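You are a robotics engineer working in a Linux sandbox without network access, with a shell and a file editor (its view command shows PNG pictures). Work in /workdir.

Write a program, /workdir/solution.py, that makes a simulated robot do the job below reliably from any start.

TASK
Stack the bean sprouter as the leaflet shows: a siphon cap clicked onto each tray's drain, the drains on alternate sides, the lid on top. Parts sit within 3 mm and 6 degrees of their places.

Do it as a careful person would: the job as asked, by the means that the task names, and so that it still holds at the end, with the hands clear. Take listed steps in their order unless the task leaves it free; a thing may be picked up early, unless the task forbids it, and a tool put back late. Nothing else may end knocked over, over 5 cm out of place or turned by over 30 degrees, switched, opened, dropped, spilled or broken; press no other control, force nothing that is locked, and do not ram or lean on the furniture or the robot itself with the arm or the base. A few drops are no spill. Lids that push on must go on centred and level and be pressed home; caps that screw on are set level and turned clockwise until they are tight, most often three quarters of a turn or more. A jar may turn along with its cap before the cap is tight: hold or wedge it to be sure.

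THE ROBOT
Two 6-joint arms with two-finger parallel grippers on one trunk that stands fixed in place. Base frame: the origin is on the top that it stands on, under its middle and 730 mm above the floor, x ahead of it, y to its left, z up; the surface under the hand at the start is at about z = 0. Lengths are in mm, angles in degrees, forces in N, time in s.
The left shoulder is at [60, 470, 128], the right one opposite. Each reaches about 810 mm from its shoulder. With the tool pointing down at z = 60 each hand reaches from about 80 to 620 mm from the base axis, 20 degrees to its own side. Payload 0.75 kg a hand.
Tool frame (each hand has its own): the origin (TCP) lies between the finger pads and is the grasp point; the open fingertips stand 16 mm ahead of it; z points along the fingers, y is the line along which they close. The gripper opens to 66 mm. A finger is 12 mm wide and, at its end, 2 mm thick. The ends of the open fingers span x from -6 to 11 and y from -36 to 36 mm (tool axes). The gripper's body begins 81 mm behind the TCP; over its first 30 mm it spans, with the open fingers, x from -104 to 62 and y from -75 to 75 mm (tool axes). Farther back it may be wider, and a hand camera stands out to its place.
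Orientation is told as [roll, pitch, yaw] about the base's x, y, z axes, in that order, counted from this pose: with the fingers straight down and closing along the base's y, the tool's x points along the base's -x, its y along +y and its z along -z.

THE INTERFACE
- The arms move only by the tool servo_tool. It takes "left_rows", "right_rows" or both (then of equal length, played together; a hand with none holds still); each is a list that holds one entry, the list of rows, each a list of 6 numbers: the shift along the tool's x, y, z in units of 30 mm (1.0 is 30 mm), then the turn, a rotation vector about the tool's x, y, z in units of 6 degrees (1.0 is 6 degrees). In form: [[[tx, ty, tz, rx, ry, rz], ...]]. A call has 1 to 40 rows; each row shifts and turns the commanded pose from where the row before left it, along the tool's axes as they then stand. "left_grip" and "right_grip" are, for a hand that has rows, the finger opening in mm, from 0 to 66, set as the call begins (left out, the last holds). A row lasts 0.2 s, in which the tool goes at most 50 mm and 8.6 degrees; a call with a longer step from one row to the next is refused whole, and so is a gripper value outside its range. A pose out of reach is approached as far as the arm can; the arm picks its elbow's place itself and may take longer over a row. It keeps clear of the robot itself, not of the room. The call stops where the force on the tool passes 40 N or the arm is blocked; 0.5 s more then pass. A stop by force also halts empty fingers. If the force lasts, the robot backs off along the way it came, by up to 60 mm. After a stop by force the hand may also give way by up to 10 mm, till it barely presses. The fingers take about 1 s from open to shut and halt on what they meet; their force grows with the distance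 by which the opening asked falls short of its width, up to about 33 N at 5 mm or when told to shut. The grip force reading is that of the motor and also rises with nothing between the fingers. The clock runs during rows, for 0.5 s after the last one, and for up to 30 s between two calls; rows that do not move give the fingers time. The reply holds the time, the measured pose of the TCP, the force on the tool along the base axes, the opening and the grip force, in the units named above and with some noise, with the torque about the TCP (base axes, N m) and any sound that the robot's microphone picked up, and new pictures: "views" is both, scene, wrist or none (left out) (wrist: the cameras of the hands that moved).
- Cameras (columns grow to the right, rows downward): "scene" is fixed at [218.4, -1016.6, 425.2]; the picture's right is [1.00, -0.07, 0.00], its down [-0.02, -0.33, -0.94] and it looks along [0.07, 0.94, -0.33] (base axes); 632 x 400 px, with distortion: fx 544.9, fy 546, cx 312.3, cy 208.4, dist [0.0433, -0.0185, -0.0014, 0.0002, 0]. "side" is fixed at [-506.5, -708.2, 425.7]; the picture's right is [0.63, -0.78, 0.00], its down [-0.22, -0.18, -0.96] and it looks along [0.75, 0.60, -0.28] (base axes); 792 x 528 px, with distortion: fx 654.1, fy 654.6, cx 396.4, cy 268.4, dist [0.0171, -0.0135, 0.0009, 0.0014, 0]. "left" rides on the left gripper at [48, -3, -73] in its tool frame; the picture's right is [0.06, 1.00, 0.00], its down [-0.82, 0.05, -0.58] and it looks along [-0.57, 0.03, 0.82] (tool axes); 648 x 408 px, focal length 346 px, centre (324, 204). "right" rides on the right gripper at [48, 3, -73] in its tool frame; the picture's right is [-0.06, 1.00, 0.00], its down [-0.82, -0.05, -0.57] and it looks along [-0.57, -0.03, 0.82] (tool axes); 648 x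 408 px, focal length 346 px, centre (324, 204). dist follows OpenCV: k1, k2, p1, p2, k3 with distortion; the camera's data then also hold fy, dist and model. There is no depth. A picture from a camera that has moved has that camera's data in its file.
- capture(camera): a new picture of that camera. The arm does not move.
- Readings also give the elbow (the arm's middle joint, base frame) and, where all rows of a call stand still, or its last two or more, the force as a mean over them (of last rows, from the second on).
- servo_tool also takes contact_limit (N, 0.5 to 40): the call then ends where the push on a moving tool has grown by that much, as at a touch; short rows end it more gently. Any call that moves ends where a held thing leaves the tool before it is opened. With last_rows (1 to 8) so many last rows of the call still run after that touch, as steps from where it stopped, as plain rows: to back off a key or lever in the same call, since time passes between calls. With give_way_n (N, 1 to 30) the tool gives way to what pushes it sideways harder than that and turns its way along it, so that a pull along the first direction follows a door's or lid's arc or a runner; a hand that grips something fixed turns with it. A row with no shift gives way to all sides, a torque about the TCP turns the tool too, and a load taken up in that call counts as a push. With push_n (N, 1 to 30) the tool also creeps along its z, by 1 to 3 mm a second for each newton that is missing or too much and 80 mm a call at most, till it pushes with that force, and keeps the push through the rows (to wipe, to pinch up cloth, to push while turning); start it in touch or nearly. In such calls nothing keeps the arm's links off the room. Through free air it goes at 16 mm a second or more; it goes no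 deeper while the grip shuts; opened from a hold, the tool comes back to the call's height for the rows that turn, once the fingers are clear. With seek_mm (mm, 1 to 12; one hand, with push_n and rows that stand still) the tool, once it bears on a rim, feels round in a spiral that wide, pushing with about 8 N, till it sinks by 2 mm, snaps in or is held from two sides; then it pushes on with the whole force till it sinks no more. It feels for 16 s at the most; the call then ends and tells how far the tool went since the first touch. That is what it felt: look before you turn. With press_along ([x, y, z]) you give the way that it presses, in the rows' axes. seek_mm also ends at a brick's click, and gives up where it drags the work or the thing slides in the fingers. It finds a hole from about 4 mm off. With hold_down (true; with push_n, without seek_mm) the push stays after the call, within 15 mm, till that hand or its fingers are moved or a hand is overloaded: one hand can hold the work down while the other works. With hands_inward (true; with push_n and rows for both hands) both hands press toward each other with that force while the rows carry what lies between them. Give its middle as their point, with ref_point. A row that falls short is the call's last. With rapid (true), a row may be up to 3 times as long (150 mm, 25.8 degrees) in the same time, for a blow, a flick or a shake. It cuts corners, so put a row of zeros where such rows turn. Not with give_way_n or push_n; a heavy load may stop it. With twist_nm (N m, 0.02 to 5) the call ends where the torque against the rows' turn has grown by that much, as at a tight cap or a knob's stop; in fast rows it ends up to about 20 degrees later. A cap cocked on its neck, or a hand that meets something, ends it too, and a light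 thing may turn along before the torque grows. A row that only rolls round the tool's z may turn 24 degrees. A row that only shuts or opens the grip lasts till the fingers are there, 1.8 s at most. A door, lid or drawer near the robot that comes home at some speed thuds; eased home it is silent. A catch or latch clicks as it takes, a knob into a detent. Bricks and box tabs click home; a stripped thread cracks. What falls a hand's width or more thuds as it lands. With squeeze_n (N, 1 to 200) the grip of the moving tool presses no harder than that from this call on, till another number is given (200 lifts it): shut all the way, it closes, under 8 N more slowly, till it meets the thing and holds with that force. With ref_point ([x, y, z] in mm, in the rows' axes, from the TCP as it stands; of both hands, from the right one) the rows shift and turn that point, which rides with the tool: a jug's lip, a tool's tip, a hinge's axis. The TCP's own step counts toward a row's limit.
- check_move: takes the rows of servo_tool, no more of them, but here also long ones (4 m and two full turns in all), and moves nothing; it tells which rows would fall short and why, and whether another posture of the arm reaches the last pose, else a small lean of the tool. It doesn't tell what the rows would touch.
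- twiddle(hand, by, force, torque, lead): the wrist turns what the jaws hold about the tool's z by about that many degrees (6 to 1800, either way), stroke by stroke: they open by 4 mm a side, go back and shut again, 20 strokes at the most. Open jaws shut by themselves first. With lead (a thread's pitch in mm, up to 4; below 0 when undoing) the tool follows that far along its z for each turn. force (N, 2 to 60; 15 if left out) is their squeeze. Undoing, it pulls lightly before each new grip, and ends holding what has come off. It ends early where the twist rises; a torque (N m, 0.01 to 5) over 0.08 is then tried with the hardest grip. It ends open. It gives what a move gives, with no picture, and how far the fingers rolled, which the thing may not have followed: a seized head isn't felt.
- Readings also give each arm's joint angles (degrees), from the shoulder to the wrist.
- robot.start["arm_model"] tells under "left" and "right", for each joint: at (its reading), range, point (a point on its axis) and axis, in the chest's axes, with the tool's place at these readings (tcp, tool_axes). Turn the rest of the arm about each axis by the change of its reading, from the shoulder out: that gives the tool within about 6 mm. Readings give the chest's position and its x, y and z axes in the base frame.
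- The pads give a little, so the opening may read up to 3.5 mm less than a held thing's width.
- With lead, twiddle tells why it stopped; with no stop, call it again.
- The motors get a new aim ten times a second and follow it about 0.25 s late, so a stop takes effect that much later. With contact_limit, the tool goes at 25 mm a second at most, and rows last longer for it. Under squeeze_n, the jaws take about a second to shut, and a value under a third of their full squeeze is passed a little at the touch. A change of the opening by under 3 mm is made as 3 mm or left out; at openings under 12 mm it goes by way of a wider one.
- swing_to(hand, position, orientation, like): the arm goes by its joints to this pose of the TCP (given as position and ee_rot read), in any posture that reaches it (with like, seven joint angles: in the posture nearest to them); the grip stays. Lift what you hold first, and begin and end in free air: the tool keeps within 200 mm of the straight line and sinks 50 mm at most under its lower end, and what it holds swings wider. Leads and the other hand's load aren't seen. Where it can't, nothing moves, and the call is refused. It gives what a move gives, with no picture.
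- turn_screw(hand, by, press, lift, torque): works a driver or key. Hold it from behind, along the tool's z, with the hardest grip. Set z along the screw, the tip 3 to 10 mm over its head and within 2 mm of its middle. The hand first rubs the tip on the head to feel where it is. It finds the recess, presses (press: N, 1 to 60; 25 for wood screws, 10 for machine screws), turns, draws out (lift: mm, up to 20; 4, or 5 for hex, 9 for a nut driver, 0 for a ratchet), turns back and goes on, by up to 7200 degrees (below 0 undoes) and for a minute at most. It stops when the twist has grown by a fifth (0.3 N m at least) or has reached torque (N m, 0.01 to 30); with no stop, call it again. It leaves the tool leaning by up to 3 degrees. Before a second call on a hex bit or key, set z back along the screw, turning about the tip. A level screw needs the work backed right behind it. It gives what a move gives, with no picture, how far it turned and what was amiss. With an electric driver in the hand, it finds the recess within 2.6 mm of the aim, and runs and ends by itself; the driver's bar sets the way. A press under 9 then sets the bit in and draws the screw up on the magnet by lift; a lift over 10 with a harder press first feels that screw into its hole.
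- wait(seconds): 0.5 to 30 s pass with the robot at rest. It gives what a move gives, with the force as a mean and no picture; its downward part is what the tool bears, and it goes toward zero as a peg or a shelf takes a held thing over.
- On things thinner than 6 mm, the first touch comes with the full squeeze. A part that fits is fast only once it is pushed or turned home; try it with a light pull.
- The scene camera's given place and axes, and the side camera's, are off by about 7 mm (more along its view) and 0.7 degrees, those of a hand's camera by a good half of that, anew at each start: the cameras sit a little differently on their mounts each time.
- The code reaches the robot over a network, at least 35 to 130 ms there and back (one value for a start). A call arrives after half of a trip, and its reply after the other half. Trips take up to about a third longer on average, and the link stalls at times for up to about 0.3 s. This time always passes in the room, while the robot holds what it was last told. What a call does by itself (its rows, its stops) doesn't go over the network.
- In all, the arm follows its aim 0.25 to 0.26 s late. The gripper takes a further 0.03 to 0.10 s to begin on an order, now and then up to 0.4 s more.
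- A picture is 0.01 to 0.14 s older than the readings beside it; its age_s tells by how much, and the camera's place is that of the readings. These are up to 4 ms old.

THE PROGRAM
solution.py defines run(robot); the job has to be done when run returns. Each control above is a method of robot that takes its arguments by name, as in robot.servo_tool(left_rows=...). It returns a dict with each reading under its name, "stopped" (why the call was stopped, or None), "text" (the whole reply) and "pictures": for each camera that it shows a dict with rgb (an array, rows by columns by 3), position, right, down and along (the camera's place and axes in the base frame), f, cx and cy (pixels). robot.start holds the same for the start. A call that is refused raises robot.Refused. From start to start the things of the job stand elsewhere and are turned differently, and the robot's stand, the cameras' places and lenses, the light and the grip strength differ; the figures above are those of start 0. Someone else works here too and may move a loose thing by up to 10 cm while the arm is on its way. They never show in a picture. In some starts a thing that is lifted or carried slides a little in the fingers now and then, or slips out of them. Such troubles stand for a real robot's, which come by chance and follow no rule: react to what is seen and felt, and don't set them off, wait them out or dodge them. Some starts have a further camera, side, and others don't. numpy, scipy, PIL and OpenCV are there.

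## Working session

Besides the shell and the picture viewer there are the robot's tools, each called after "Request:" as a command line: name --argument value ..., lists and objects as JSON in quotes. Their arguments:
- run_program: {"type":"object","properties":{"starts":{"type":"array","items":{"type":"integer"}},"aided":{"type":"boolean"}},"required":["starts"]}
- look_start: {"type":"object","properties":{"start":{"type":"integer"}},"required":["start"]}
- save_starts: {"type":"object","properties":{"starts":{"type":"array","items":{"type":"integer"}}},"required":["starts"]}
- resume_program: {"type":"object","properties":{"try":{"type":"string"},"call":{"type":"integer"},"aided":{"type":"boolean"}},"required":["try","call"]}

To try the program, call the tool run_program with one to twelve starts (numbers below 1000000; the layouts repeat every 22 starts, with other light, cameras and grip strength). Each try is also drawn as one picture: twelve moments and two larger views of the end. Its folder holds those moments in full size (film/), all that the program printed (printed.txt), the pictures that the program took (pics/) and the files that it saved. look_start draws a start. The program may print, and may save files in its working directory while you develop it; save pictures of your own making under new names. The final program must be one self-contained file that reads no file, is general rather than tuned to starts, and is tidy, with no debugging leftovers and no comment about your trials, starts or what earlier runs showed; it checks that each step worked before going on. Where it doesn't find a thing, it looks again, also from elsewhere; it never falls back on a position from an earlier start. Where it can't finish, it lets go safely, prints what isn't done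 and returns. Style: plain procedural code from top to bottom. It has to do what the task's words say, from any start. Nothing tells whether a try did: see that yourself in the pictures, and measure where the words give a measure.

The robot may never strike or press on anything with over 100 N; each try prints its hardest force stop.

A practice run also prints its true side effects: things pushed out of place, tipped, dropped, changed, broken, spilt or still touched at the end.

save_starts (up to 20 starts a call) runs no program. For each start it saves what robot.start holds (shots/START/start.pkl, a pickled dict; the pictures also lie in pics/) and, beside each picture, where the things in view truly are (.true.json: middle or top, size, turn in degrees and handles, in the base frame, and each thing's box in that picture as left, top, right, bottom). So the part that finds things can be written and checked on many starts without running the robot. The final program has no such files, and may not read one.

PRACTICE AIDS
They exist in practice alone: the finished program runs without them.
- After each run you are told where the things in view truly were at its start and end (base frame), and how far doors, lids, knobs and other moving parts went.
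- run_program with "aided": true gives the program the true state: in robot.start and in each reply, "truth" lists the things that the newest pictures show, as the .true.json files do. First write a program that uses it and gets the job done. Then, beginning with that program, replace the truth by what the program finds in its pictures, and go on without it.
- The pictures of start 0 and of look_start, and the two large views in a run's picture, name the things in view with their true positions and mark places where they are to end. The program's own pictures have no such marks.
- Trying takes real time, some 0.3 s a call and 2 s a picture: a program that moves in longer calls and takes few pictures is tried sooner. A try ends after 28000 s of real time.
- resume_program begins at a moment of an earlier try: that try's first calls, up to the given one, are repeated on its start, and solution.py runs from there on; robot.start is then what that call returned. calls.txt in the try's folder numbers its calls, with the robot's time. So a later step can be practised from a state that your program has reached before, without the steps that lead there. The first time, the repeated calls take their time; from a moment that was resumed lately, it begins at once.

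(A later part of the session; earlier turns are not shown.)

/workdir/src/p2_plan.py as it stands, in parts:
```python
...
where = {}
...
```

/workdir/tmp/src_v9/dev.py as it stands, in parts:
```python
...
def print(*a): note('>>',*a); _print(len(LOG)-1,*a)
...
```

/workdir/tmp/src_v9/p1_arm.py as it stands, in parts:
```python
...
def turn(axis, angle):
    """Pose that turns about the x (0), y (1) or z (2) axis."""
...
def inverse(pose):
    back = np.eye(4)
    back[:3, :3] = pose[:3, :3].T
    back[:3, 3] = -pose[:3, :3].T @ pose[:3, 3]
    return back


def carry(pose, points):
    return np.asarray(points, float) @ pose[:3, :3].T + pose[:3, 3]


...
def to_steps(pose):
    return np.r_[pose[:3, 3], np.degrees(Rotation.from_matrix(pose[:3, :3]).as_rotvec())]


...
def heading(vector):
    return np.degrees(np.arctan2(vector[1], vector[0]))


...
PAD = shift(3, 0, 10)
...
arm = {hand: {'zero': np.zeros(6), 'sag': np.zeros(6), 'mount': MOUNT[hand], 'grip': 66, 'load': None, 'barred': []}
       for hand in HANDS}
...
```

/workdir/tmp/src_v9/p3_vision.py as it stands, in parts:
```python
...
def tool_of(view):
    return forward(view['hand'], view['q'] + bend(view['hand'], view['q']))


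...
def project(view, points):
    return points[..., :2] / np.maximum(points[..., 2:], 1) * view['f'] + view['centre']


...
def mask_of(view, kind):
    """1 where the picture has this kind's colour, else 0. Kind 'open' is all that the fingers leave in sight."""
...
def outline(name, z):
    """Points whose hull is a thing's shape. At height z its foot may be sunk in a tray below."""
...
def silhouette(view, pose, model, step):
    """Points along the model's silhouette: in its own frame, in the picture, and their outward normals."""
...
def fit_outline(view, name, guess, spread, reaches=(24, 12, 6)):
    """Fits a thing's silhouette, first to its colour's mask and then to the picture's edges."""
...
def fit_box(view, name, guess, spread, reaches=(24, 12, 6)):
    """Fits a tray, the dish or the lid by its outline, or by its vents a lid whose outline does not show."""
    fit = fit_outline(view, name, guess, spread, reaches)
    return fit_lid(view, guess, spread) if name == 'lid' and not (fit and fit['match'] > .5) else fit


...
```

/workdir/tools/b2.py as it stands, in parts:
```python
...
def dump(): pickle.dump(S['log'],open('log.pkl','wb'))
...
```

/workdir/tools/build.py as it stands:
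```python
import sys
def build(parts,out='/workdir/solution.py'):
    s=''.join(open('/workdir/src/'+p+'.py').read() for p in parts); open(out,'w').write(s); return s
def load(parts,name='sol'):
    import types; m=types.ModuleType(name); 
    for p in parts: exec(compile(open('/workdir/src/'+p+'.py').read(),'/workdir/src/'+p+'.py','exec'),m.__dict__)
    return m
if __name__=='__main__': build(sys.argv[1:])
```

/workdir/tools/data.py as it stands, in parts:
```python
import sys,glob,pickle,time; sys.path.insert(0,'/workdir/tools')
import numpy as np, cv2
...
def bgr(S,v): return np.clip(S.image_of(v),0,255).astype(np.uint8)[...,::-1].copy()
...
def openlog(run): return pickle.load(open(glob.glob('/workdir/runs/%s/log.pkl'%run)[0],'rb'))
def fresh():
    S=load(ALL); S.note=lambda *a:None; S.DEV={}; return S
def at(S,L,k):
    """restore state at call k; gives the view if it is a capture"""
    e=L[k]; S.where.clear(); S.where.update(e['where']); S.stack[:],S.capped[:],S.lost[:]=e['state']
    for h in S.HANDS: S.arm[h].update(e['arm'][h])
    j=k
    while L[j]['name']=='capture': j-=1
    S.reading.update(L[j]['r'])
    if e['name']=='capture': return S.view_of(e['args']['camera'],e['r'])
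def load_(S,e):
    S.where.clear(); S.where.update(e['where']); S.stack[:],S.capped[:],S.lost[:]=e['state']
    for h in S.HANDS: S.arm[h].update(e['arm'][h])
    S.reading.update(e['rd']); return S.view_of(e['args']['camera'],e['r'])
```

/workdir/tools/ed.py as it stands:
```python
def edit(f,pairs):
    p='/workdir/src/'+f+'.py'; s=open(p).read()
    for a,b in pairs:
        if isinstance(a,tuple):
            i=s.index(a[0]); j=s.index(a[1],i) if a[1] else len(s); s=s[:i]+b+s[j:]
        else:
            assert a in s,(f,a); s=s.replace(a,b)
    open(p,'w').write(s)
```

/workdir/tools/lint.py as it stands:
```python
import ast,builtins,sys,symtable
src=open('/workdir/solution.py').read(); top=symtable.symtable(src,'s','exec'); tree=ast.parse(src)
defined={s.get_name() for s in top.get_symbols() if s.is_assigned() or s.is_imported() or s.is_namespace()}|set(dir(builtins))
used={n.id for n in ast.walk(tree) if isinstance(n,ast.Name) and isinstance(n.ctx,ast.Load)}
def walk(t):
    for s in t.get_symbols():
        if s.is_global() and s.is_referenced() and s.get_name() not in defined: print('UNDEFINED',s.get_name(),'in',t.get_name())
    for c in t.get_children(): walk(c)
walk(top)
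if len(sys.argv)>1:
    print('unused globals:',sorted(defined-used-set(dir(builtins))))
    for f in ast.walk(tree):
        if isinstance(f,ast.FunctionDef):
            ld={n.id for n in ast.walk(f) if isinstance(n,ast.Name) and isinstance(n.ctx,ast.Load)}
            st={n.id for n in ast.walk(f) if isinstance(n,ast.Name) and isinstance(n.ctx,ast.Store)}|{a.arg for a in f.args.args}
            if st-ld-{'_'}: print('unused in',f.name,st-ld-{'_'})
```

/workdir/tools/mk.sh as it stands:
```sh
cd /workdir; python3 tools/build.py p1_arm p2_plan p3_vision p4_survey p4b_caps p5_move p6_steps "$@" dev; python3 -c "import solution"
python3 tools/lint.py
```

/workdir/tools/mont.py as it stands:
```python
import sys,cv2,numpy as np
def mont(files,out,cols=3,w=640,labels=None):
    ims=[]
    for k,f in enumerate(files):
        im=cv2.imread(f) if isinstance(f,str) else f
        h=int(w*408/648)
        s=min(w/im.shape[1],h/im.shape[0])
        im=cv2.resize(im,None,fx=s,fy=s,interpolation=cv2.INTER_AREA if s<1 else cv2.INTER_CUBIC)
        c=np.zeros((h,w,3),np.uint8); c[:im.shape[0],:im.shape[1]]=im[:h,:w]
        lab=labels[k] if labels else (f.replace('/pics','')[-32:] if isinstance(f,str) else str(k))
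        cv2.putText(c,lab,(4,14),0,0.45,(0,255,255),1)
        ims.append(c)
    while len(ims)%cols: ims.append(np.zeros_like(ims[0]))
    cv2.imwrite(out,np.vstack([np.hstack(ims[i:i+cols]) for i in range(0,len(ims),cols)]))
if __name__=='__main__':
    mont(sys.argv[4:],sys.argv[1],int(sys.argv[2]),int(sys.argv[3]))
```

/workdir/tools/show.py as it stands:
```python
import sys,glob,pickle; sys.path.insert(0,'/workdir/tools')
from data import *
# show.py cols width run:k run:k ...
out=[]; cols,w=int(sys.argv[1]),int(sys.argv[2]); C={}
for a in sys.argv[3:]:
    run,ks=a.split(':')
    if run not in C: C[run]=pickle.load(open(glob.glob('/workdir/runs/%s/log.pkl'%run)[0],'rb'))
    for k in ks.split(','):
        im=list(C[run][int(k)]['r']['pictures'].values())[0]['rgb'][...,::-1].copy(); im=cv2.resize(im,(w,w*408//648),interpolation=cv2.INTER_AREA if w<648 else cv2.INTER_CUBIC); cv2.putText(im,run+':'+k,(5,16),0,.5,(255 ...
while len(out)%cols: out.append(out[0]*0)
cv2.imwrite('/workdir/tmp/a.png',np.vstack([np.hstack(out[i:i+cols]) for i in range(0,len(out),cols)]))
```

```bash
cd /workdir; export OMP_NUM_THREADS=1; python3 tools/show.py 2 648 042_start147:257,270 042_start152:112,323; grep -h 'in hand' runs/03[47]_*/notes.txt runs/04[012]_*/notes.txt | awk '{m=$(NF-1); if ($4!=0 || m<0.65 || $NF=="None") print}' | cut -c1-120
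```

```text
136 in hand 0 [-0.5 0.7 0.8 -0.4 -2.7 0.1] 0.53 0.25
246 in hand 0 [-0.4 0.4 0.5 -0.2 -0.1 0. ] 0.55 0.27
338 in hand 0 [ 1.6 -0.2 -1.2 0.2 -2.2 -0. ] 0.53 0.27
126 in hand 0 [-0.6 -0.9 -1. 0.3 5.3 0.1] 0.58 0.3
116 in hand 0 [ 2.2 1.1 -1.4 -0.6 -5.6 -0. ] 0.49 0.25
116 in hand 25 [ 5.7 1.1 -1.9 -0.6 -24. -0. ] 0.94 0.51
231 in hand 0 [-1. 0.7 1.8 -0.4 -1.7 0.1] 0.53 0.25
354 in hand 0 [-2.6 1.4 2.6 -0.6 -4.8 -0.1] 0.64 0.28
230 in hand 0 [-1.5 0.6 0.9 -0.3 1.1 -0. ] 0.54 0.25
127 in hand 0 [-1.6 0.3 2. -0. 1.9 -0. ] 0.53 0.25
221 in hand 0 [-0.6 -0.1 -0.4 -0.1 0.7 0. ] 0.59 0.3
237 in hand 0 [-1. -0.6 0. 0.2 0.1 -0. ] 0.49 0.24
237 in hand 25 [-2.4 -0.6 -0.1 0.3 14.6 -0. ] 0.37 0.19
237 in hand -25 [ 1.3 -0.6 2.9 -0.2 -21.9 -0.2] 0.49 0.23
329 in hand 0 [-0.6 0.2 0.1 -0.1 -0.7 -0. ] 0.57 0.28
370 in hand 0 [-0.1 0. -0.7 -0.1 -2.3 0.1] 0.57 0.3
114 in hand 0 [ 0.7 -0.2 -0.6 0.1 0.1 -0.1] 0.56 0.3
232 in hand 0 [ 0.6 -0.2 -1.5 0. -2.3 0. ] 0.63 0.31
232 in hand 0 [ 0.4 -0.9 -1.9 0.3 -2.9 0. ] 0.56 0.26
213 in hand 0 [ 0.9 0.9 0.8 -0.4 -2.5 0.1] 0.6 0.33
405 in hand 0 [-0.6 0.3 0.1 -0.1 -1.5 -0. ] 0.57 0.26
122 in hand 0 [-1.4 1.1 2.9 -0.5 -2.1 -0. ] 0.51 0.24
375 in hand 0 [ 0. -0.1 -1.3 0.1 -1.3 -0. ] 0.55 0.27
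209 in hand 0 [-0.4 0.3 0. -0.1 -0.3 0.1] 0.56 0.31
214 in hand 0 [ 0.3 0.5 -0.2 -0.3 -3.4 0. ] 0.52 0.26
322 in hand 0 [ 0.2 -0.6 -0.8 0.3 -0. 0. ] 0.55 0.28
149 in hand 0 [ 0.8 0.6 -0.1 -0.2 -2.3 -0. ] 0.57 0.32
116 in hand 0 [-1.1 0.9 0.2 -0.5 -3.2 -0.1] 0.57 0.29
226 in hand 0 [ 1.1 -0.3 -1. 0.1 -2.1 0. ] 0.58 0.3
115 in hand 0 [-0.4 1.3 0.9 -0.6 -2.5 -0. ] 0.55 0.27
238 in hand 0 [-1.3 -1.4 0.3 0.6 2.6 0. ] 0.54 0.28
358 in hand 0 [-0.8 -0.1 -1.2 -0.1 -1.7 -0.1] 0.63 0.35
96 in hand 0 [ 1.9 0.4 0.3 -0. 3.1 0. ] 0.62 0.28
213 in hand 0 [-1.3 -0.1 -1. -0. -6.9 0. ] 0.54 0.25
356 in hand 0 [ 0.6 1. 0.6 -0.5 0.2 -0. ] 0.62 0.34
117 in hand 0 [-0.1 1.6 -0.4 -0.9 -4. 0. ] 0.55 0.29
233 in hand 0 [ 0.6 0.4 -0.2 -0.2 -0.9 -0. ] 0.47 0.22
233 in hand 25 [-0.6 0.4 -0.7 0. 19.4 0. ] 0.36 0.17
233 in hand -25 [ 2.1 0.2 2.8 0. -31.1 -0. ] 0.4 0.19
347 in hand 0 [-1.5 -0.1 1.2 0. 3.3 0. ] 0.56 0.27
114 in hand 0 [ 0.4 0.3 -0.1 -0. -1.4 -0.1] 0.58 0.32
119 in hand 0 [ 0.6 0.4 0.1 -0.2 -0.4 -0. ] 0.53 0.27
237 in hand 0 [-1. 0.7 1.1 -0.4 -2.7 0. ] 0.54 0.25
345 in hand 0 [-1.2 1. 0.8 -1.4 -3. -0.1] 0.63 0.28
126 in hand 0 [-1.4 0.9 2.8 -0.4 -1.2 -0. ] 0.54 0.25
227 in hand 0 [-1.4 -0.9 -0.8 0.5 3.9 -0. ] 0.48 0.22
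227 in hand 25 [ 2.6 -0.9 -1.3 -0.4 -20.9 -0.2] 0.91 0.45
348 in hand 0 [-0.2 0.8 1.2 -0.4 -2.2 0. ] 0.54 0.27
205 in hand 0 [-0.1 0. -0.9 0. 0.4 -0. ] 0.39 0.2
205 in hand 25 [ -0.4 -0.3 -0. 0. 0.3 -25. ] 0.39 0.2
205 in hand -25 [ 0.2 0.6 0. -0.1 0.5 25. ] 0.36 0.19
371 in hand 0 [-0.1 0.2 -0.8 -0.2 -4.1 0. ] 0.64 0.31
371 in hand 0 [ 1.3 -0.5 -1.8 0.3 -1.2 -0. ] 0.57 0.31
337 in hand 0 [ 0.4 -0.8 -0.8 0.4 -1. 0. ] 0.54 0.27
132 in hand 0 [ 0.1 -0.3 -1.6 0.1 -1.5 0. ] 0.54 0.26
283 in hand 0 [-0.5 0.2 -0.4 -0.1 -2.5 0. ] 0.53 0.26
393 in hand 0 [ 0.6 0.1 -0.5 -0. -2.1 0. ] 0.59 0.3
152 in hand 0 [-1.1 -0.3 -1.3 0.2 1.2 -0. ] 0.53 0.24
257 in hand 0 None
257 in hand 25 [ 5.3 0.5 -2.6 -0.3 -24.4 0.1] 0.43 0.23
257 in hand -25 None
367 in hand 0 [ 1.5 0.5 -2.8 -0.2 -12.9 0.1] 0.51 0.26
404 in hand 0 [-2.3 -0.1 2.3 -0.2 -2.5 -0. ] 0.58 0.27
118 in hand 0 [-0.7 -2.1 -2.1 1.1 -4.2 -0. ] 0.59 0.32
241 in hand 0 [ 0.3 -0.6 -1.6 0.3 -0.7 -0. ] 0.57 0.3
114 in hand 0 [ 0.3 -0.8 -1.2 0.4 -0.5 0. ] 0.52 0.24
133 in hand 0 [-2.1 -0.9 0.8 0.4 5.6 -0. ] 0.51 0.22
246 in hand 0 [-0.8 0.5 0.9 -0.3 3. 0. ] 0.55 0.27
357 in hand 0 [ 0.3 -0.5 -0.3 0.2 0.2 -0. ] 0.53 0.24
212 in hand 0 [ 0.4 0.1 -0.1 -0.1 0.4 0. ] 0.55 0.28
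323 in hand 0 [-0.5 0.8 1.2 -0.4 -0.1 -0. ] 0.55 0.27
338 in hand 0 [-0.3 0.2 1.4 -0.1 -0. 0.1] 0.62 0.34
115 in hand 0 [ 0.9 -0.4 -1.9 0.2 -2.8 -0. ] 0.56 0.29
221 in hand 0 [-0.1 1. 0.9 -0.4 -2.4 -0.1] 0.55 0.29
337 in hand 0 [-0.5 0.2 1.5 -0.2 2.9 0. ] 0.59 0.31
225 in hand 0 [-2.1 1.6 2.8 -0.9 -7.8 -0.1] 0.49 0.21
225 in hand 25 [ 1.5 0.6 4. -0. -24.9 0. ] 0.2 0.1
225 in hand -25 [-4.3 1.1 2.1 -0.5 22.4 0. ] 0.29 0.12
136 in hand 0 [ 0.1 -1.6 -0.3 0.7 -1. 0. ] 0.57 0.27
250 in hand 0 [-0.3 0.2 0.1 -0.2 0.9 0. ] 0.53 0.25
364 in hand 0 [-0.9 0.8 1.5 -0.4 2.4 -0. ] 0.57 0.3
96 in hand 0 [ 0.2 -0.1 -1.6 -0. -2. 0. ] 0.51 0.27
287 in hand 0 [-0.3 -0.1 -1.2 0.1 -1.6 -0. ] 0.54 0.29
96 in hand 0 [-0.3 0.4 -0.7 -0.3 -0.9 0.1] 0.39 0.2
96 in hand 25 [ 5.3 0.5 -3.6 -0.8 -26.1 -0.2] 0.8 0.45
286 in hand 0 [ 0.1 -0.8 -0.2 0.5 -0.6 -0. ] 0.57 0.29
117 in hand 0 [ 0.3 1. -0.3 -0.5 5.9 0. ] 0.59 0.3
257 in hand 0 [-1.5 0.4 -0.1 -0.2 -0.7 -0. ] 0.49 0.24
257 in hand 25 [-2.4 0.4 -1.9 -0.2 15. 0.1] 0.39 0.2
257 in hand -25 [ 0.6 0.2 2.8 -0.2 -21.1 -0.1] 0.53 0.24
270 in hand 0 [-1.1 -0.1 0.7 0. 0.8 -0.1] 0.53 0.26
147 in hand 0 [-0.6 1.3 1. -0.7 -2.2 -0. ] 0.51 0.25
252 in hand 0 [ 0.2 0.3 0.4 -0.1 0.9 -0. ] 0.57 0.29
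354 in hand 0 [ 0. 0.1 -0.7 -0.1 -0.6 -0. ] 0.59 0.31
98 in hand 0 [-0.1 0.3 1.4 -0. 2.3 0. ] 0.56 0.29
203 in hand 0 [-0.1 0.6 0.8 -0.3 -2.2 -0. ] 0.58 0.28
132 in hand 0 [-1.5 -0.1 -0.5 0.1 -0.4 -0.1] 0.5 0.24
132 in hand 25 [ 3.5 0. -2.4 -0.2 -25.7 -0.1] 0.95 0.48
255 in hand 0 [-2.2 0.8 1.6 -0.4 0.4 -0.1] 0.55 0.27
371 in hand 0 [-0.5 0.1 -0.2 0. 1.3 -0. ] 0.57 0.29
116 in hand 0 [ 0. -0.7 -0.8 0.3 2.2 0. ] 0.56 0.29
215 in hand 0 [ 0.8 0.9 0.6 0.2 -1.2 0.1] 0.58 0.31
233 in hand 0 [ 0.3 -0.3 -1. 0.1 -1.2 0. ] 0.62 0.34
323 in hand 0 [-0. -0.3 -1.2 0.2 -2.2 0. ] 0.59 0.3
232 in hand 0 [-0.7 0.2 0.5 -0.1 -0.2 0. ] 0.53 0.26
322 in hand 0 [ 0.6 -1.1 -1.8 0.6 -1.2 -0. ] 0.54 0.28
121 in hand 0 [-0.6 -0.4 -1.2 0.2 0.9 0. ] 0.52 0.24
322 in hand 0 [-1.2 1.1 1.2 -0.7 -7.1 0. ] 0.57 0.28
243 in hand 0 [ 0. -0.1 -0.1 0.2 -0.1 -0. ] 0.57 0.3
117 in hand 0 [ 0.6 -0.3 -0.5 0.1 0.5 0. ] 0.62 0.32
224 in hand 0 [-1.2 0.3 0.7 -0.1 1.9 0. ] 0.56 0.28
342 in hand 0 [-0.6 -0.1 0.5 -0. 1.9 -0. ] 0.56 0.29
```

View /workdir/tmp/a.png

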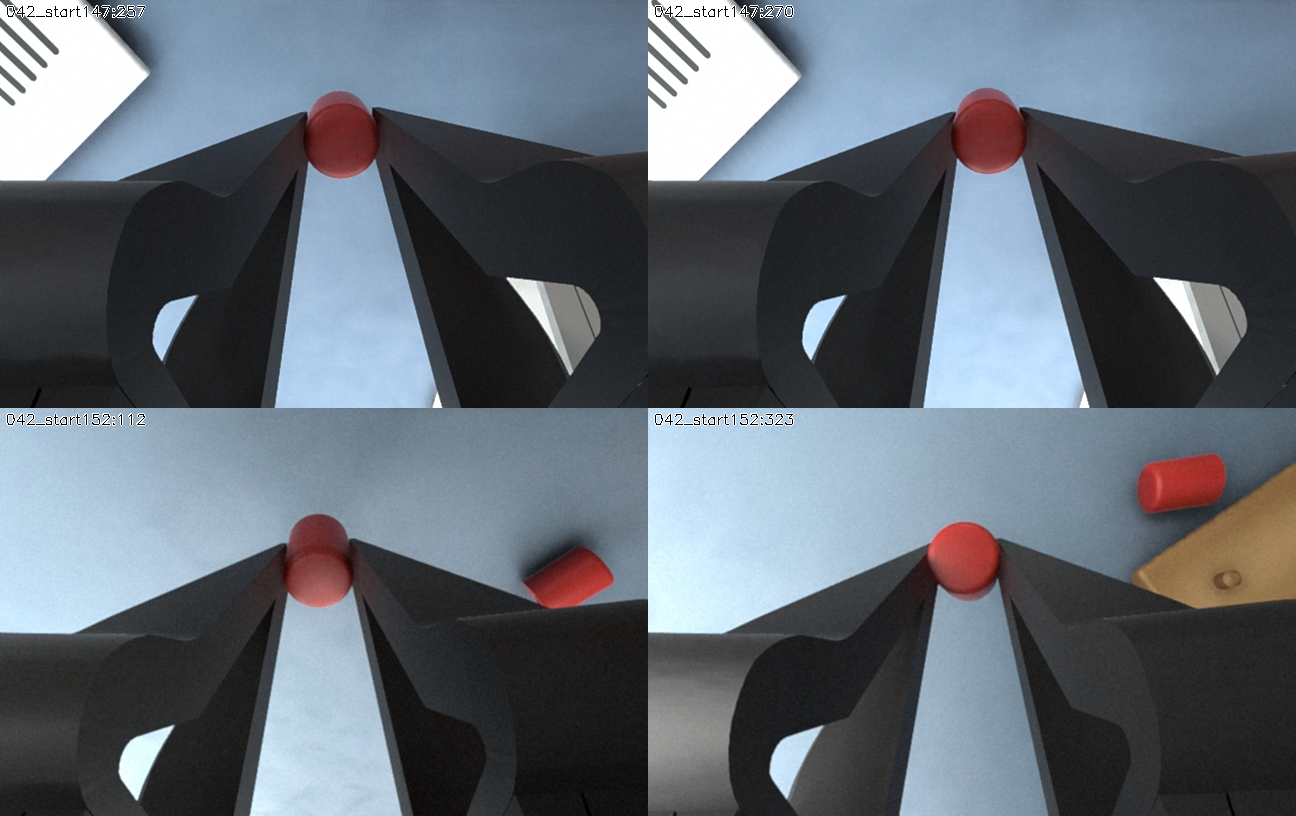

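```bash
cd /workdir; export OMP_NUM_THREADS=1; cat > tools/cap_cache.py <<'E'
import sys,os; sys.path.insert(0,'/workdir/tools')
from data import *
C=[]
for d in sorted(sum([glob.glob('/workdir/runs/%s_start*'%a) for a in sys.argv[1:]],[])):
    N=open(d+'/notes.txt').read().split('\n'); ks=[(int(l.split()[0]),l) for l in N if l.split()[1:4]==['in','hand','0']]
    if not ks: continue
    L=openlog(os.path.basename(d))
    for k,l in ks:
        e=dict(L[k]); j=k
        while L[j]['name']=='capture': j-=1
        e['rd']={a:b for a,b in L[j]['r'].items() if a not in('pictures','truth')}; e['run']=os.path.basename(d); e['k']=k; e['note']=l
        e['next']=[m for m in N if m and int(m.split()[0])>k and m.split()[1] in('aim','above','>>')][:1]
        C.append(e)
pickle.dump(C,open('/workdir/tmp/cap_cache.pkl','wb')); print(len(C))
E
python3 tools/cap_cache.py 040 041 042
cat > tools/show_cap.py <<'E'
import sys,os; sys.path.insert(0,'/workdir/tools')
from data import *
S=fresh(); C=pickle.load(open('/workdir/tmp/cap_cache.pkl','rb')); ims=[]
sel=[e for e in C if e['tag']=='lifted' and (e['note'].split()[-1]=='None' or float(e['note'].split()[-2])<.65)]
print(len(sel),sum(e['tag']=='lifted' for e in C))
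for e in sel[-15:]:
    v=load_(S,e); st=S.arm[v['hand']]; g=S.tool_of(v)@st['held']
    f=S.fit_outline(v,'cap',g,(3,.5,3,1,8,1),(24,12,6,4)); im=bgr(S,v); c=S.project(v,S.carry(S.inverse(st['mount'])@st['held'],[0,0,0])).astype(int)
    x0,y0=c[0]-64,c[1]-64; big=cv2.resize(im[y0:y0+128,x0:x0+128],None,fx=2.5,fy=2.5,interpolation=cv2.INTER_CUBIC)
    if f:
        _,P,_=S.silhouette(v,f['seen'],S.outline('cap',0),3)
        for p in P: cv2.circle(big,tuple(((p-[x0,y0])*2.5).astype(int)),1,(255,255,0),-1)
        for p in f['edges']: cv2.circle(big,tuple(((p-[x0,y0])*2.5).astype(int)),1,(0,255,0),-1)
    cv2.putText(big,'%s:%d %.2f'%(e['run'][-3:],e['k'],f['match'] if f else 0),(2,12),0,.45,(255,255,255)); ims.append(big)
cv2.imwrite('/workdir/tmp/a.png',np.vstack([np.hstack(ims[i:i+5]) for i in range(0,len(ims)-4,5)]))
E
python3 tools/show_cap.py
```

```text
296
3 111Traceback (most recent call last):
  File "/workdir/tools/show_cap.py", line 15, in <module>
    cv2.imwrite('/workdir/tmp/a.png',np.vstack([np.hstack(ims[i:i+5]) for i in range(0,len(ims)-4,5)]))
                                     ~~~~~~~~~^^^^^^^^^^^^^^^^^^^^^^^^^^^^^^^^^^^^^^^^^^^^^^^^^^^^^^^^
    return _nx.concatenate(arrs, 0, dtype=dtype, casting=casting)
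           ~~~~~~~~~~~~~~~^^^^^^^^^^^^^^^^^^^^^^^^^^^^^^^^^^^^^^^
ValueError: need at least one array to concatenate
```

View /workdir/tmp/a.png

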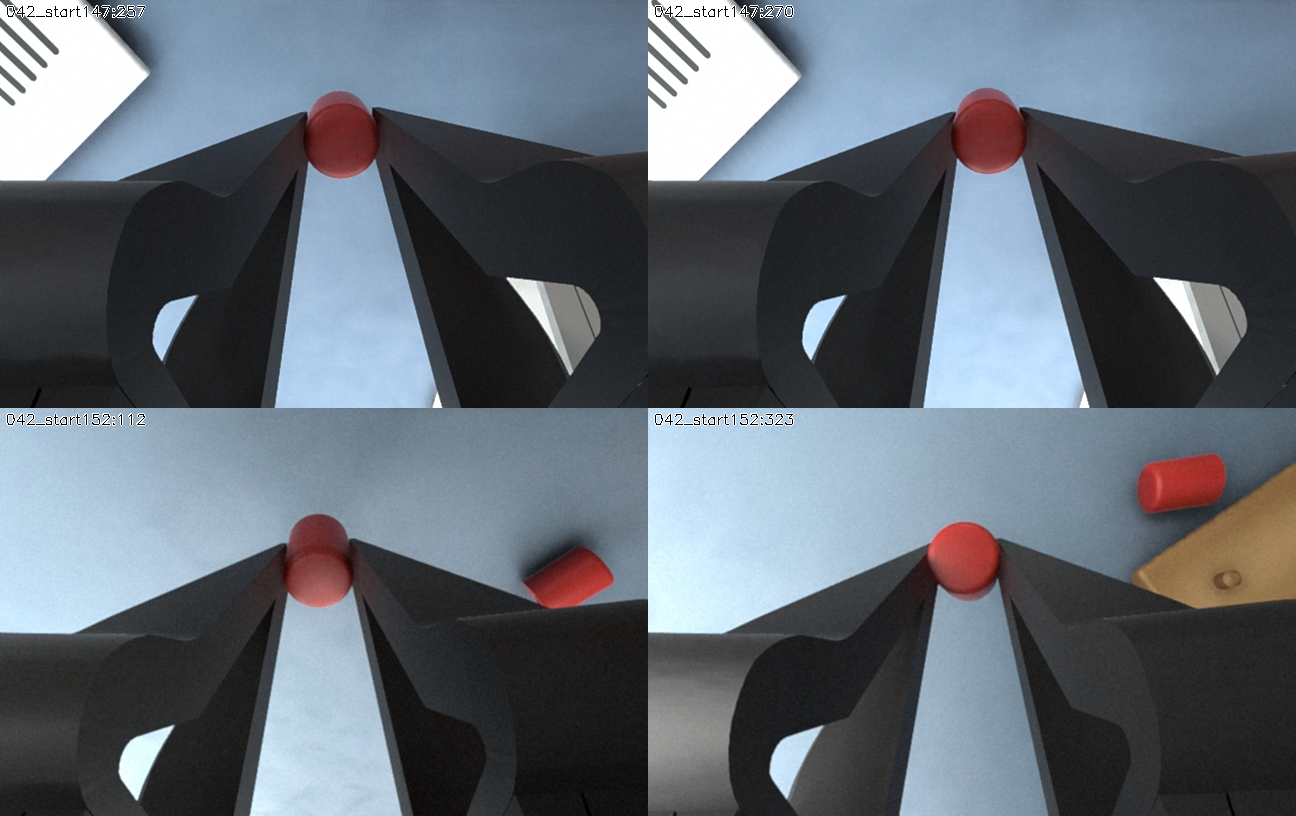

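```bash
cd /workdir; export OMP_NUM_THREADS=1; python3 - <<'E'
import sys,os; sys.path.insert(0,'/workdir/tools')
from data import *
S=fresh(); C=pickle.load(open('/workdir/tmp/cap_cache.pkl','rb'))
for e in C:
    v=load_(S,e); st=S.arm[v['hand']]; M=[];A=[]
    for pivot in (0,25,-25):
        g=S.tool_of(v)@S.PAD@S.turn(1,pivot)@S.inverse(S.PAD)@st['held']
        f=S.fit_outline(v,'cap',g,(3,.5,3,1,8,1),(24,12,6,4)); M.append(f['match'] if f else 0); A.append(S.to_steps(S.inverse(st['held'])@st['mount']@f['seen'])[4] if f else 0)
    M=np.array(M); old=next((i for i in range(3) if M[i]>.5),None); sc=M-[0,.2,.2]; new=int(sc.argmax()) if sc.max()>.4 else None
    if old!=new or (old or 0)>0: print(e['run'],e['k'],e['tag'],M,np.round(A),old,new,[m[:70] for m in e['next']])
E
```

```text
040_start126 237 put [0.54 0.99 0.54] [ -3. -21.  11.] 0 1 ["246 above cap [-1.2 0.2 0.4] axis 1 'vote 1.51' 0.9"]
040_start127 126 put [0.54 0.95 0.53] [ -1. -21.  13.] 0 1 ["135 above cap [ 2. -3.3 -0.1] axis 2 'vote 1.07' 0.9"]
040_start128 227 put [0.48 0.91 0.49] [  4. -21.  21.] 1 1 ["236 above cap [-0. 6.6 0.3] axis 1 'vote 1.28' 1.0"]
040_start129 371 put [0.64 0.89 0.54] [ -4. -21.  14.] 0 1 ["380 above cap [ 0.4 -0.2 0.2] axis 1 'vote 1.24' 0.95"]
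040_start131 371 put [0.57 0.97 0.55] [ -1. -26.  10.] 0 1 ["381 above cap [ 1.7 -2.6 0.1] axis 2 'vote 1.35' 0.83"]
040_start135 132 put [0.54 1.   0.49] [ -1. -22.  17.] 0 1 ["141 above cap [-0.6 -0.6 1.5] axis 1 'vote 1.44' 0.92"]
041_start104 152 put [0.53 0.96 0.51] [  1. -22.  14.] 0 1 ["161 above cap [ 1.7 1.8 -3.3] axis 1 'vote 0.91' 0.65"]
041_start136 118 put [0.59 1.01 0.35] [ -4. -34.  34.] 0 1 ["127 above cap [-0.4 -1.7 0.5] axis 0 'vote 1.48' 0.98"]
041_start136 241 put [0.57 0.99 0.57] [ -1. -21.  13.] 0 1 ["249 above cap [-0.3 -0.4 0.4] axis 1 'vote 1.58' 0.96"]
041_start139 357 put [0.53 0.99 0.46] [  0. -25.  24.] 0 1 ["366 above cap [ 0.4 -0. 0.3] axis 2 'vote 1.18' 0.91"]
041_start140 323 put [0.55 0.98 0.52] [ -0. -21.  15.] 0 1 ["332 above cap [ 0.3 -0.6 0.9] axis 1 'vote 1.20' 0.99"]
041_start142 115 put [0.56 0.96 0.54] [ -3. -29.   9.] 0 1 ["125 above cap [ 0.4 -1.4 0.5] axis 1 'vote 1.08' 0.91"]
041_start144 225 put [0.49 0.2  0.29] [ -8. -25.  22.] None 0 ["234 above cap [-2.5 3.2 0.4] axis 0 'vote 1.34' 1.0"]
041_start145 136 put [0.57 0.88 0.41] [ -1. -23.  18.] 0 1 ["144 above cap [-1. 0.9 1.4] axis 1 'vote 1.15' 0.91"]
041_start146 96 put [0.51 0.91 0.44] [ -2. -25.   9.] 0 1 ["106 above cap [-1. 1.4 -0.6] axis 1 'vote 1.24' 0.86"]
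041_start146 287 put [0.54 0.77 0.52] [ -2. -26.  12.] 0 1 ["296 above cap [-0.1 -0.2 0.2] axis 1 'vote 1.20' 0.81"]
042_start146 96 put [0.39 0.8  0.29] [ -1. -26.  22.] 1 1 ["106 above cap [-11.6 -0.1 -1.5] axis 2 'vote 1.33' 0.82"]
042_start146 286 put [0.57 0.89 0.54] [ -1. -25.  14.] 0 1 ["295 above cap [ 0.2 0.4 -0.1] axis 1 'vote 1.40' 0.8"]
042_start147 257 lifted [0.49 0.39 0.53] [ -1.  15. -21.] 2 0 ['263 aim [-0.5 0.5 5.9] T[0.8 3. 2.5] t21']
042_start150 132 put [0.5  0.95 0.48] [ -0. -26.  24.] 1 1 ["142 above cap [-4.2 -8.7 -0.9] axis 2 'vote 1.40' 0.8"]
042_start150 255 put [0.55 0.87 0.52] [  0. -37.  13.] 0 1 ["264 above cap [ 1. -3.3 -0.2] axis 5 'vote 1.61' 0.78"]
042_start151 116 put [0.56 0.9  0.56] [  2. -22.  14.] 0 1 ["125 above cap [-0.5 1.9 -2.6] axis 1 'vote 0.98' 0.9"]
042_start151 215 put [0.58 0.56 0.96] [-1. -1. -1.] 0 2 ["224 above cap [-5.8 1.4 -0.2] axis 0 'vote 2.20' 0.82"]
042_start151 233 put [0.62 0.92 0.58] [ -1. -22.  12.] 0 1 ["242 above cap [-0.2 1.4 -1.2] axis 2 'vote 1.10' 0.91"]
042_start152 323 put [0.59 0.92 0.54] [ -2. -20.  13.] 0 1 ["331 above cap [-1.3 -0.6 0.5] axis 0 'vote 1.91' 0.88"]
042_start155 121 put [0.52 1.   0.52] [  1. -23.  14.] 0 1 ["129 above cap [0.4 0.2 0.8] axis 1 'vote 1.24' 0.87"]
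042_start155 322 put [0.57 0.78 0.31] [ -7. -22.  23.] 0 1 ["330 above cap [ 1.1 0.8 -0.1] axis 2 'vote 1.05' 0.8"]
```

```bash
cd /workdir; export OMP_NUM_THREADS=1; python3 - <<'E'
import sys; sys.path.insert(0,'tools')
from ed import edit
edit('p6_steps',[("    for pivot in (0, 25, -25):\n","    for pivot, least in ((0, .35), (25, .6), (-25, .6)):\n"),
("        if fit and fit['match'] > .5:\n            state['held']","        if fit and fit['match'] > least:\n            state['held']")])
E
sh tools/mk.sh; for s in 151 157; do sed -n '/put the lid/,$p' runs/042_start$s/notes.txt | cut -c1-150; done; grep -B3 -A4 '>> Try' runs/042_start15[06]/notes.txt | cut -c1-170
```

```text
394 == put the lid on
398 look lid [-0.2 0.6 -0.1 0. -0.1 0. ] 1.0 0.91 -0.1
398 plan right 18 [ 0. 0. 23.] 20 16
401 above [-0.2 0.2 -1.1 0. -0.1 -0.1] 1.0 0.31
407 grip lid 15.1 [ 1.7 -0.4 0.1]
409 ref [-0.1 -0.4 1.3 -0. 0. -0.2] 0.92 0.78
410 !! stopped in row 9 right hand: the held thing left the tool; the commanded pose is now the
410 >> Trying again: the right arm was stopped: stopped in row 9 right hand: the held thing left the tool; the commanded pose is now the measured one.
422 found lid [ 313. -377. 0.2] 172.86062997927715 0.8509219871825937 1.9566519546027743
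424 look lid [-0.3 0.3 -0.4 0. -0.1 0.1] 1.0 1.0 0.0
424 plan right 20 [ 0. 0. 23.] 20 16
427 above [-0.5 0.1 -0.7 -0.1 -0. -0. ] 1.0 0.53
433 grip lid 15.1 [0.5 0.2 0.7]
434 !! stopped in row 6 right hand: the held thing left the tool; the commanded pose is now the
434 >> Trying again: the right arm was stopped: stopped in row 6 right hand: the held thing left the tool; the commanded pose is now the measured one.
446 found lid [ 310.7 -376. -0.1] 173.555435310337 0.6247340237311161 1.9388655925844185
448 look lid [-1.6 0.6 -0.1 0.1 -0. -0.1] 1.0 0.91 -0.2
448 plan right 19 [ 0. 0. 23.] 20 16
451 above [ 1. 0.7 -0.9 -0.2 -0.1 0.1] 1.0 0.54
459 grip lid 15.1 [ 0.1 -0.1 0.9]
461 ref [ 0. 0. 0.7 -0. 0. 0.1] 0.96 0.87
464 part [-0.3 2. 32.1 -0.3 -0.7 -0.3] 0.72 'gap 33.3'
468 part [-0.3 -2.7 11. 0.4 -0.1 -0.1] 0.7 'gap 11.5'
470 part [ 0.1 -0.3 13.5 0.6 -0.1 -0.2] 0.71 'gap 14.2'
472 part [ 0.8 0.7 2.5 -0.4 0.1 -0.3] 0.64 'gap 3.0'
475 part [-1. -1.9 3.4 0.4 -0.1 -0.1] 0.69 'gap 4.0'
476 base [[286.6 13.3] 0.36 [287.7 12.9] 0.35] T[286. 12.] 0:1 0:0 -1:0 -2:-1 z178
478 part [-1.2 -1.6 4.3 0.8 -0.2 -0.1] 0.7 'gap 5.3'
504 part [ 0.1 -1.3 -0.6 0.5 -0.3 0.1] 0.68 'gap 0.3'
504 base [[287. 12.8] 0.35 [287.7 12.6] 0.34] T[286. 12.] 0:0 0:1 0:0 -1:0 z174
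504 off [-0.6 -0.3 0. ]
507 part [ 0.1 -1.4 -0.6 0.5 -0.2 0.1] 0.89 'gap 0.4'
507 == clear the hands
510 >> The sprouter is stacked.
391 == put the lid on
395 look lid [-0.8 -0.2 0.1 -0.1 0.2 0.1] 1.0 0.89 0.4
395 plan right 21 [ 0. 0. 23.] 10 16
398 above [ 0. -0.4 0.7 0.1 -0.1 -0.2] 1.0 0.34
406 grip lid 14.9 [ 0.4 0.2 -0.2]
407 !! stopped in row 6 right hand: the held thing left the tool; the commanded pose is now the
407 >> Trying again: the right arm was stopped: stopped in row 6 right hand: the held thing left the tool; the commanded pose is now the measured one.
419 found lid [ 370.5 -417.9 0.4] 156.89037246418116 0.14168170266708882 1.7796698659504213
421 look lid [ 1. -0.6 0.3 0.1 0.3 0.1] 1.0 0.88 0.1
421 plan right 23 [ 0. 0. 23.] 10 16
424 above [-0.6 -0.7 0.8 0. -0.3 -0.2] 1.0 0.32
430 grip lid 14.9 [ 0.9 -0.9 0.6]
432 ref [-1.3 1.1 -0.6 0.1 -0. 0.2] 0.94 0.86
434 part [-4. 1.7 28. 0.1 -0.7 0.4] 0.69 'gap 28.9'
438 part [ 1.4 -2. 14.2 0.6 0.3 0.3] 0.72 'gap 15.2'
440 part [ 0.2 -0.5 12.5 0.6 0.3 0.3] 0.71 'gap 13.4'
442 part [-0.3 1.8 4.3 0.3 0.2 -0.1] 0.7 'gap 4.7'
445 part [ 2.4 -0.3 -0.6 0.7 0.2 -0.6] 0.71 'gap 1.4'
446 base [[300.9 7.7] 0.5 [301.4 9.1] 0.44] T[296. 5.] 0:-1 1:-2 1:-3 1:-4 z174
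448 part [ 2.6 -0.5 -0.3 0.6 0.2 -0.5] 0.71 'gap 1.6'
470 part [-1.2 -1. -1.4 0.6 0.1 -0.2] 0.69 'gap 0.5'
470 base [[302.2 7.6] 0.54 [301.7 8.4] 0.4] T[296. 5.] 1:0 1:0 0:0 0:0 z174
470 off [-1.4 -0.4 0. ]
472 part [-1.8 -0.3 -0.9 0.6 0.3 -0.2] 0.7 'gap 0.8'
499 part [-1. -0.1 -1.3 0.5 0.1 -0.2] 0.66 'gap 0.0'
499 base [[302. 7.6] 0.55 [301.6 8.4] 0.4] T[296. 5.] 1:0 0:0 1:0 1:0 z174
499 off [-0.4 -0.2 0. ]
502 part [-1.2 0.1 -1.2 0.5 0.1 -0.2] 0.86 'gap 0.2'
502 == clear the hands
505 >> The sprouter is stacked.
runs/042_start150/notes.txt-0 == find the parts
runs/042_start150/notes.txt-46 == stack the green tray
runs/042_start150/notes.txt:48 >> Trying again: green is not where it was.
runs/042_start150/notes.txt-59 found green [163.8 198.1 -0.6] 155.71606627542965 0.14539279566766367 1.4866722730942974
runs/042_start150/notes.txt-62 look green [-0.5 0.4 0.1 0. 0.3 -0.1] 0.97 0.86 2.3
runs/042_start150/notes.txt-62 plan left 24 [ 0. 53.5 35. ] 0 3
runs/042_start150/notes.txt-65 above [-0.9 0.4 0.5 -0.1 -0.2 -0.2] 0.99 0.28
--
runs/042_start156/notes.txt-159 look yellow [-1.2 1. 0.1 0.2 -0.3 0.2] 0.85 0.83 2.4
runs/042_start156/notes.txt-159 plan left 24 [ 0. 53.5 35. ] 0 3
runs/042_start156/notes.txt-162 above None
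runs/042_start156/notes.txt:162 >> Trying again: yellow is not where it was.
runs/042_start156/notes.txt-172 found yellow [495.7 252.8 0. ] 45.304430418453315 0.4591333715324946 1.8109502791498946
runs/042_start156/notes.txt-174 look yellow [-0.3 0.1 0. 0.3 -0.1 -0.1] 1.0 1.0 2.4
runs/042_start156/notes.txt-174 plan left 24 [ 0. 53.5 35. ] 0 3
runs/042_start156/notes.txt-177 above [-0.5 0.7 0.6 0.1 0.2 0.1] 1.0 0.27
```

```bash
cd /workdir; export OMP_NUM_THREADS=1; cat tools/ov.py; python3 - <<'E'
import sys,os; sys.path.insert(0,'/workdir/tools')
from data import *
S=fresh(); L=openlog('042_start150'); v=at(S,L,48)
print(S.where['green'][:3,3],S.heading(S.where['green'][:3,0]),[ (t['name'],t['centre']) for t in L[48]['r']['truth']][:3])
f=S.fit_box(v,'green',S.where['green'],(15,15,.3,.5,.5,8),(45,24,12,6)); print(f and (f['match'],f['whole'],f['pose'][:3,3]))
im=bgr(S,v); m=(S.mask_of(v,'green')*255).astype(np.uint8)
cv2.imwrite('tmp/a.png',np.hstack([im,np.dstack([m,m,(S.mask_of(v,'table')*255).astype(np.uint8)])]))
E
```

```text
import sys; sys.path.insert(0,'/workdir/tools')
from data import *
def draw(S,v,fit,im=None,col=(0,255,255)):
    if im is None: im=cv2.resize(bgr(S,v),None,fx=2,fy=2,interpolation=cv2.INTER_CUBIC)
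    if fit is None: return im
    model=S.outline(fit['name'],fit['pose'][2,3])
    _,pl,_=S.silhouette(v,fit['seen'],model,3)
    for p in pl: cv2.circle(im,tuple(int(x) for x in np.clip(p*2,-9999,9999)),1,(255,0,0),-1)
    for p,m in zip(fit['edges'],fit['miss']): cv2.circle(im,tuple(int(x) for x in p*2),2,col if abs(m)<1 else (0,0,255),-1)
    return im
def save(ims,cols,w=None,name='a'):
    if w: ims=[cv2.resize(i,(w,w*i.shape[0]//i.shape[1]),interpolation=cv2.INTER_AREA) for i in ims]
    while len(ims)%cols: ims.append(ims[0]*0)
    cv2.imwrite('/workdir/tmp/%s.png'%name,np.vstack([np.hstack(ims[i:i+cols]) for i in range(0,len(ims),cols)]))
[162.98 198.86   0.  ] 155.6537397561062 [('sprouter drip dish', [271.0, 28.0, 23.0]), ('green sprouting tray', [162.0, 197.0, 23.0]), ('yellow sprouting tray', [277.0, 404.0, 23.0])]
(np.float64(0.4195121951219512), np.float64(0.41346153846153844), array([162.67, 194.96,  -0.56]))
```

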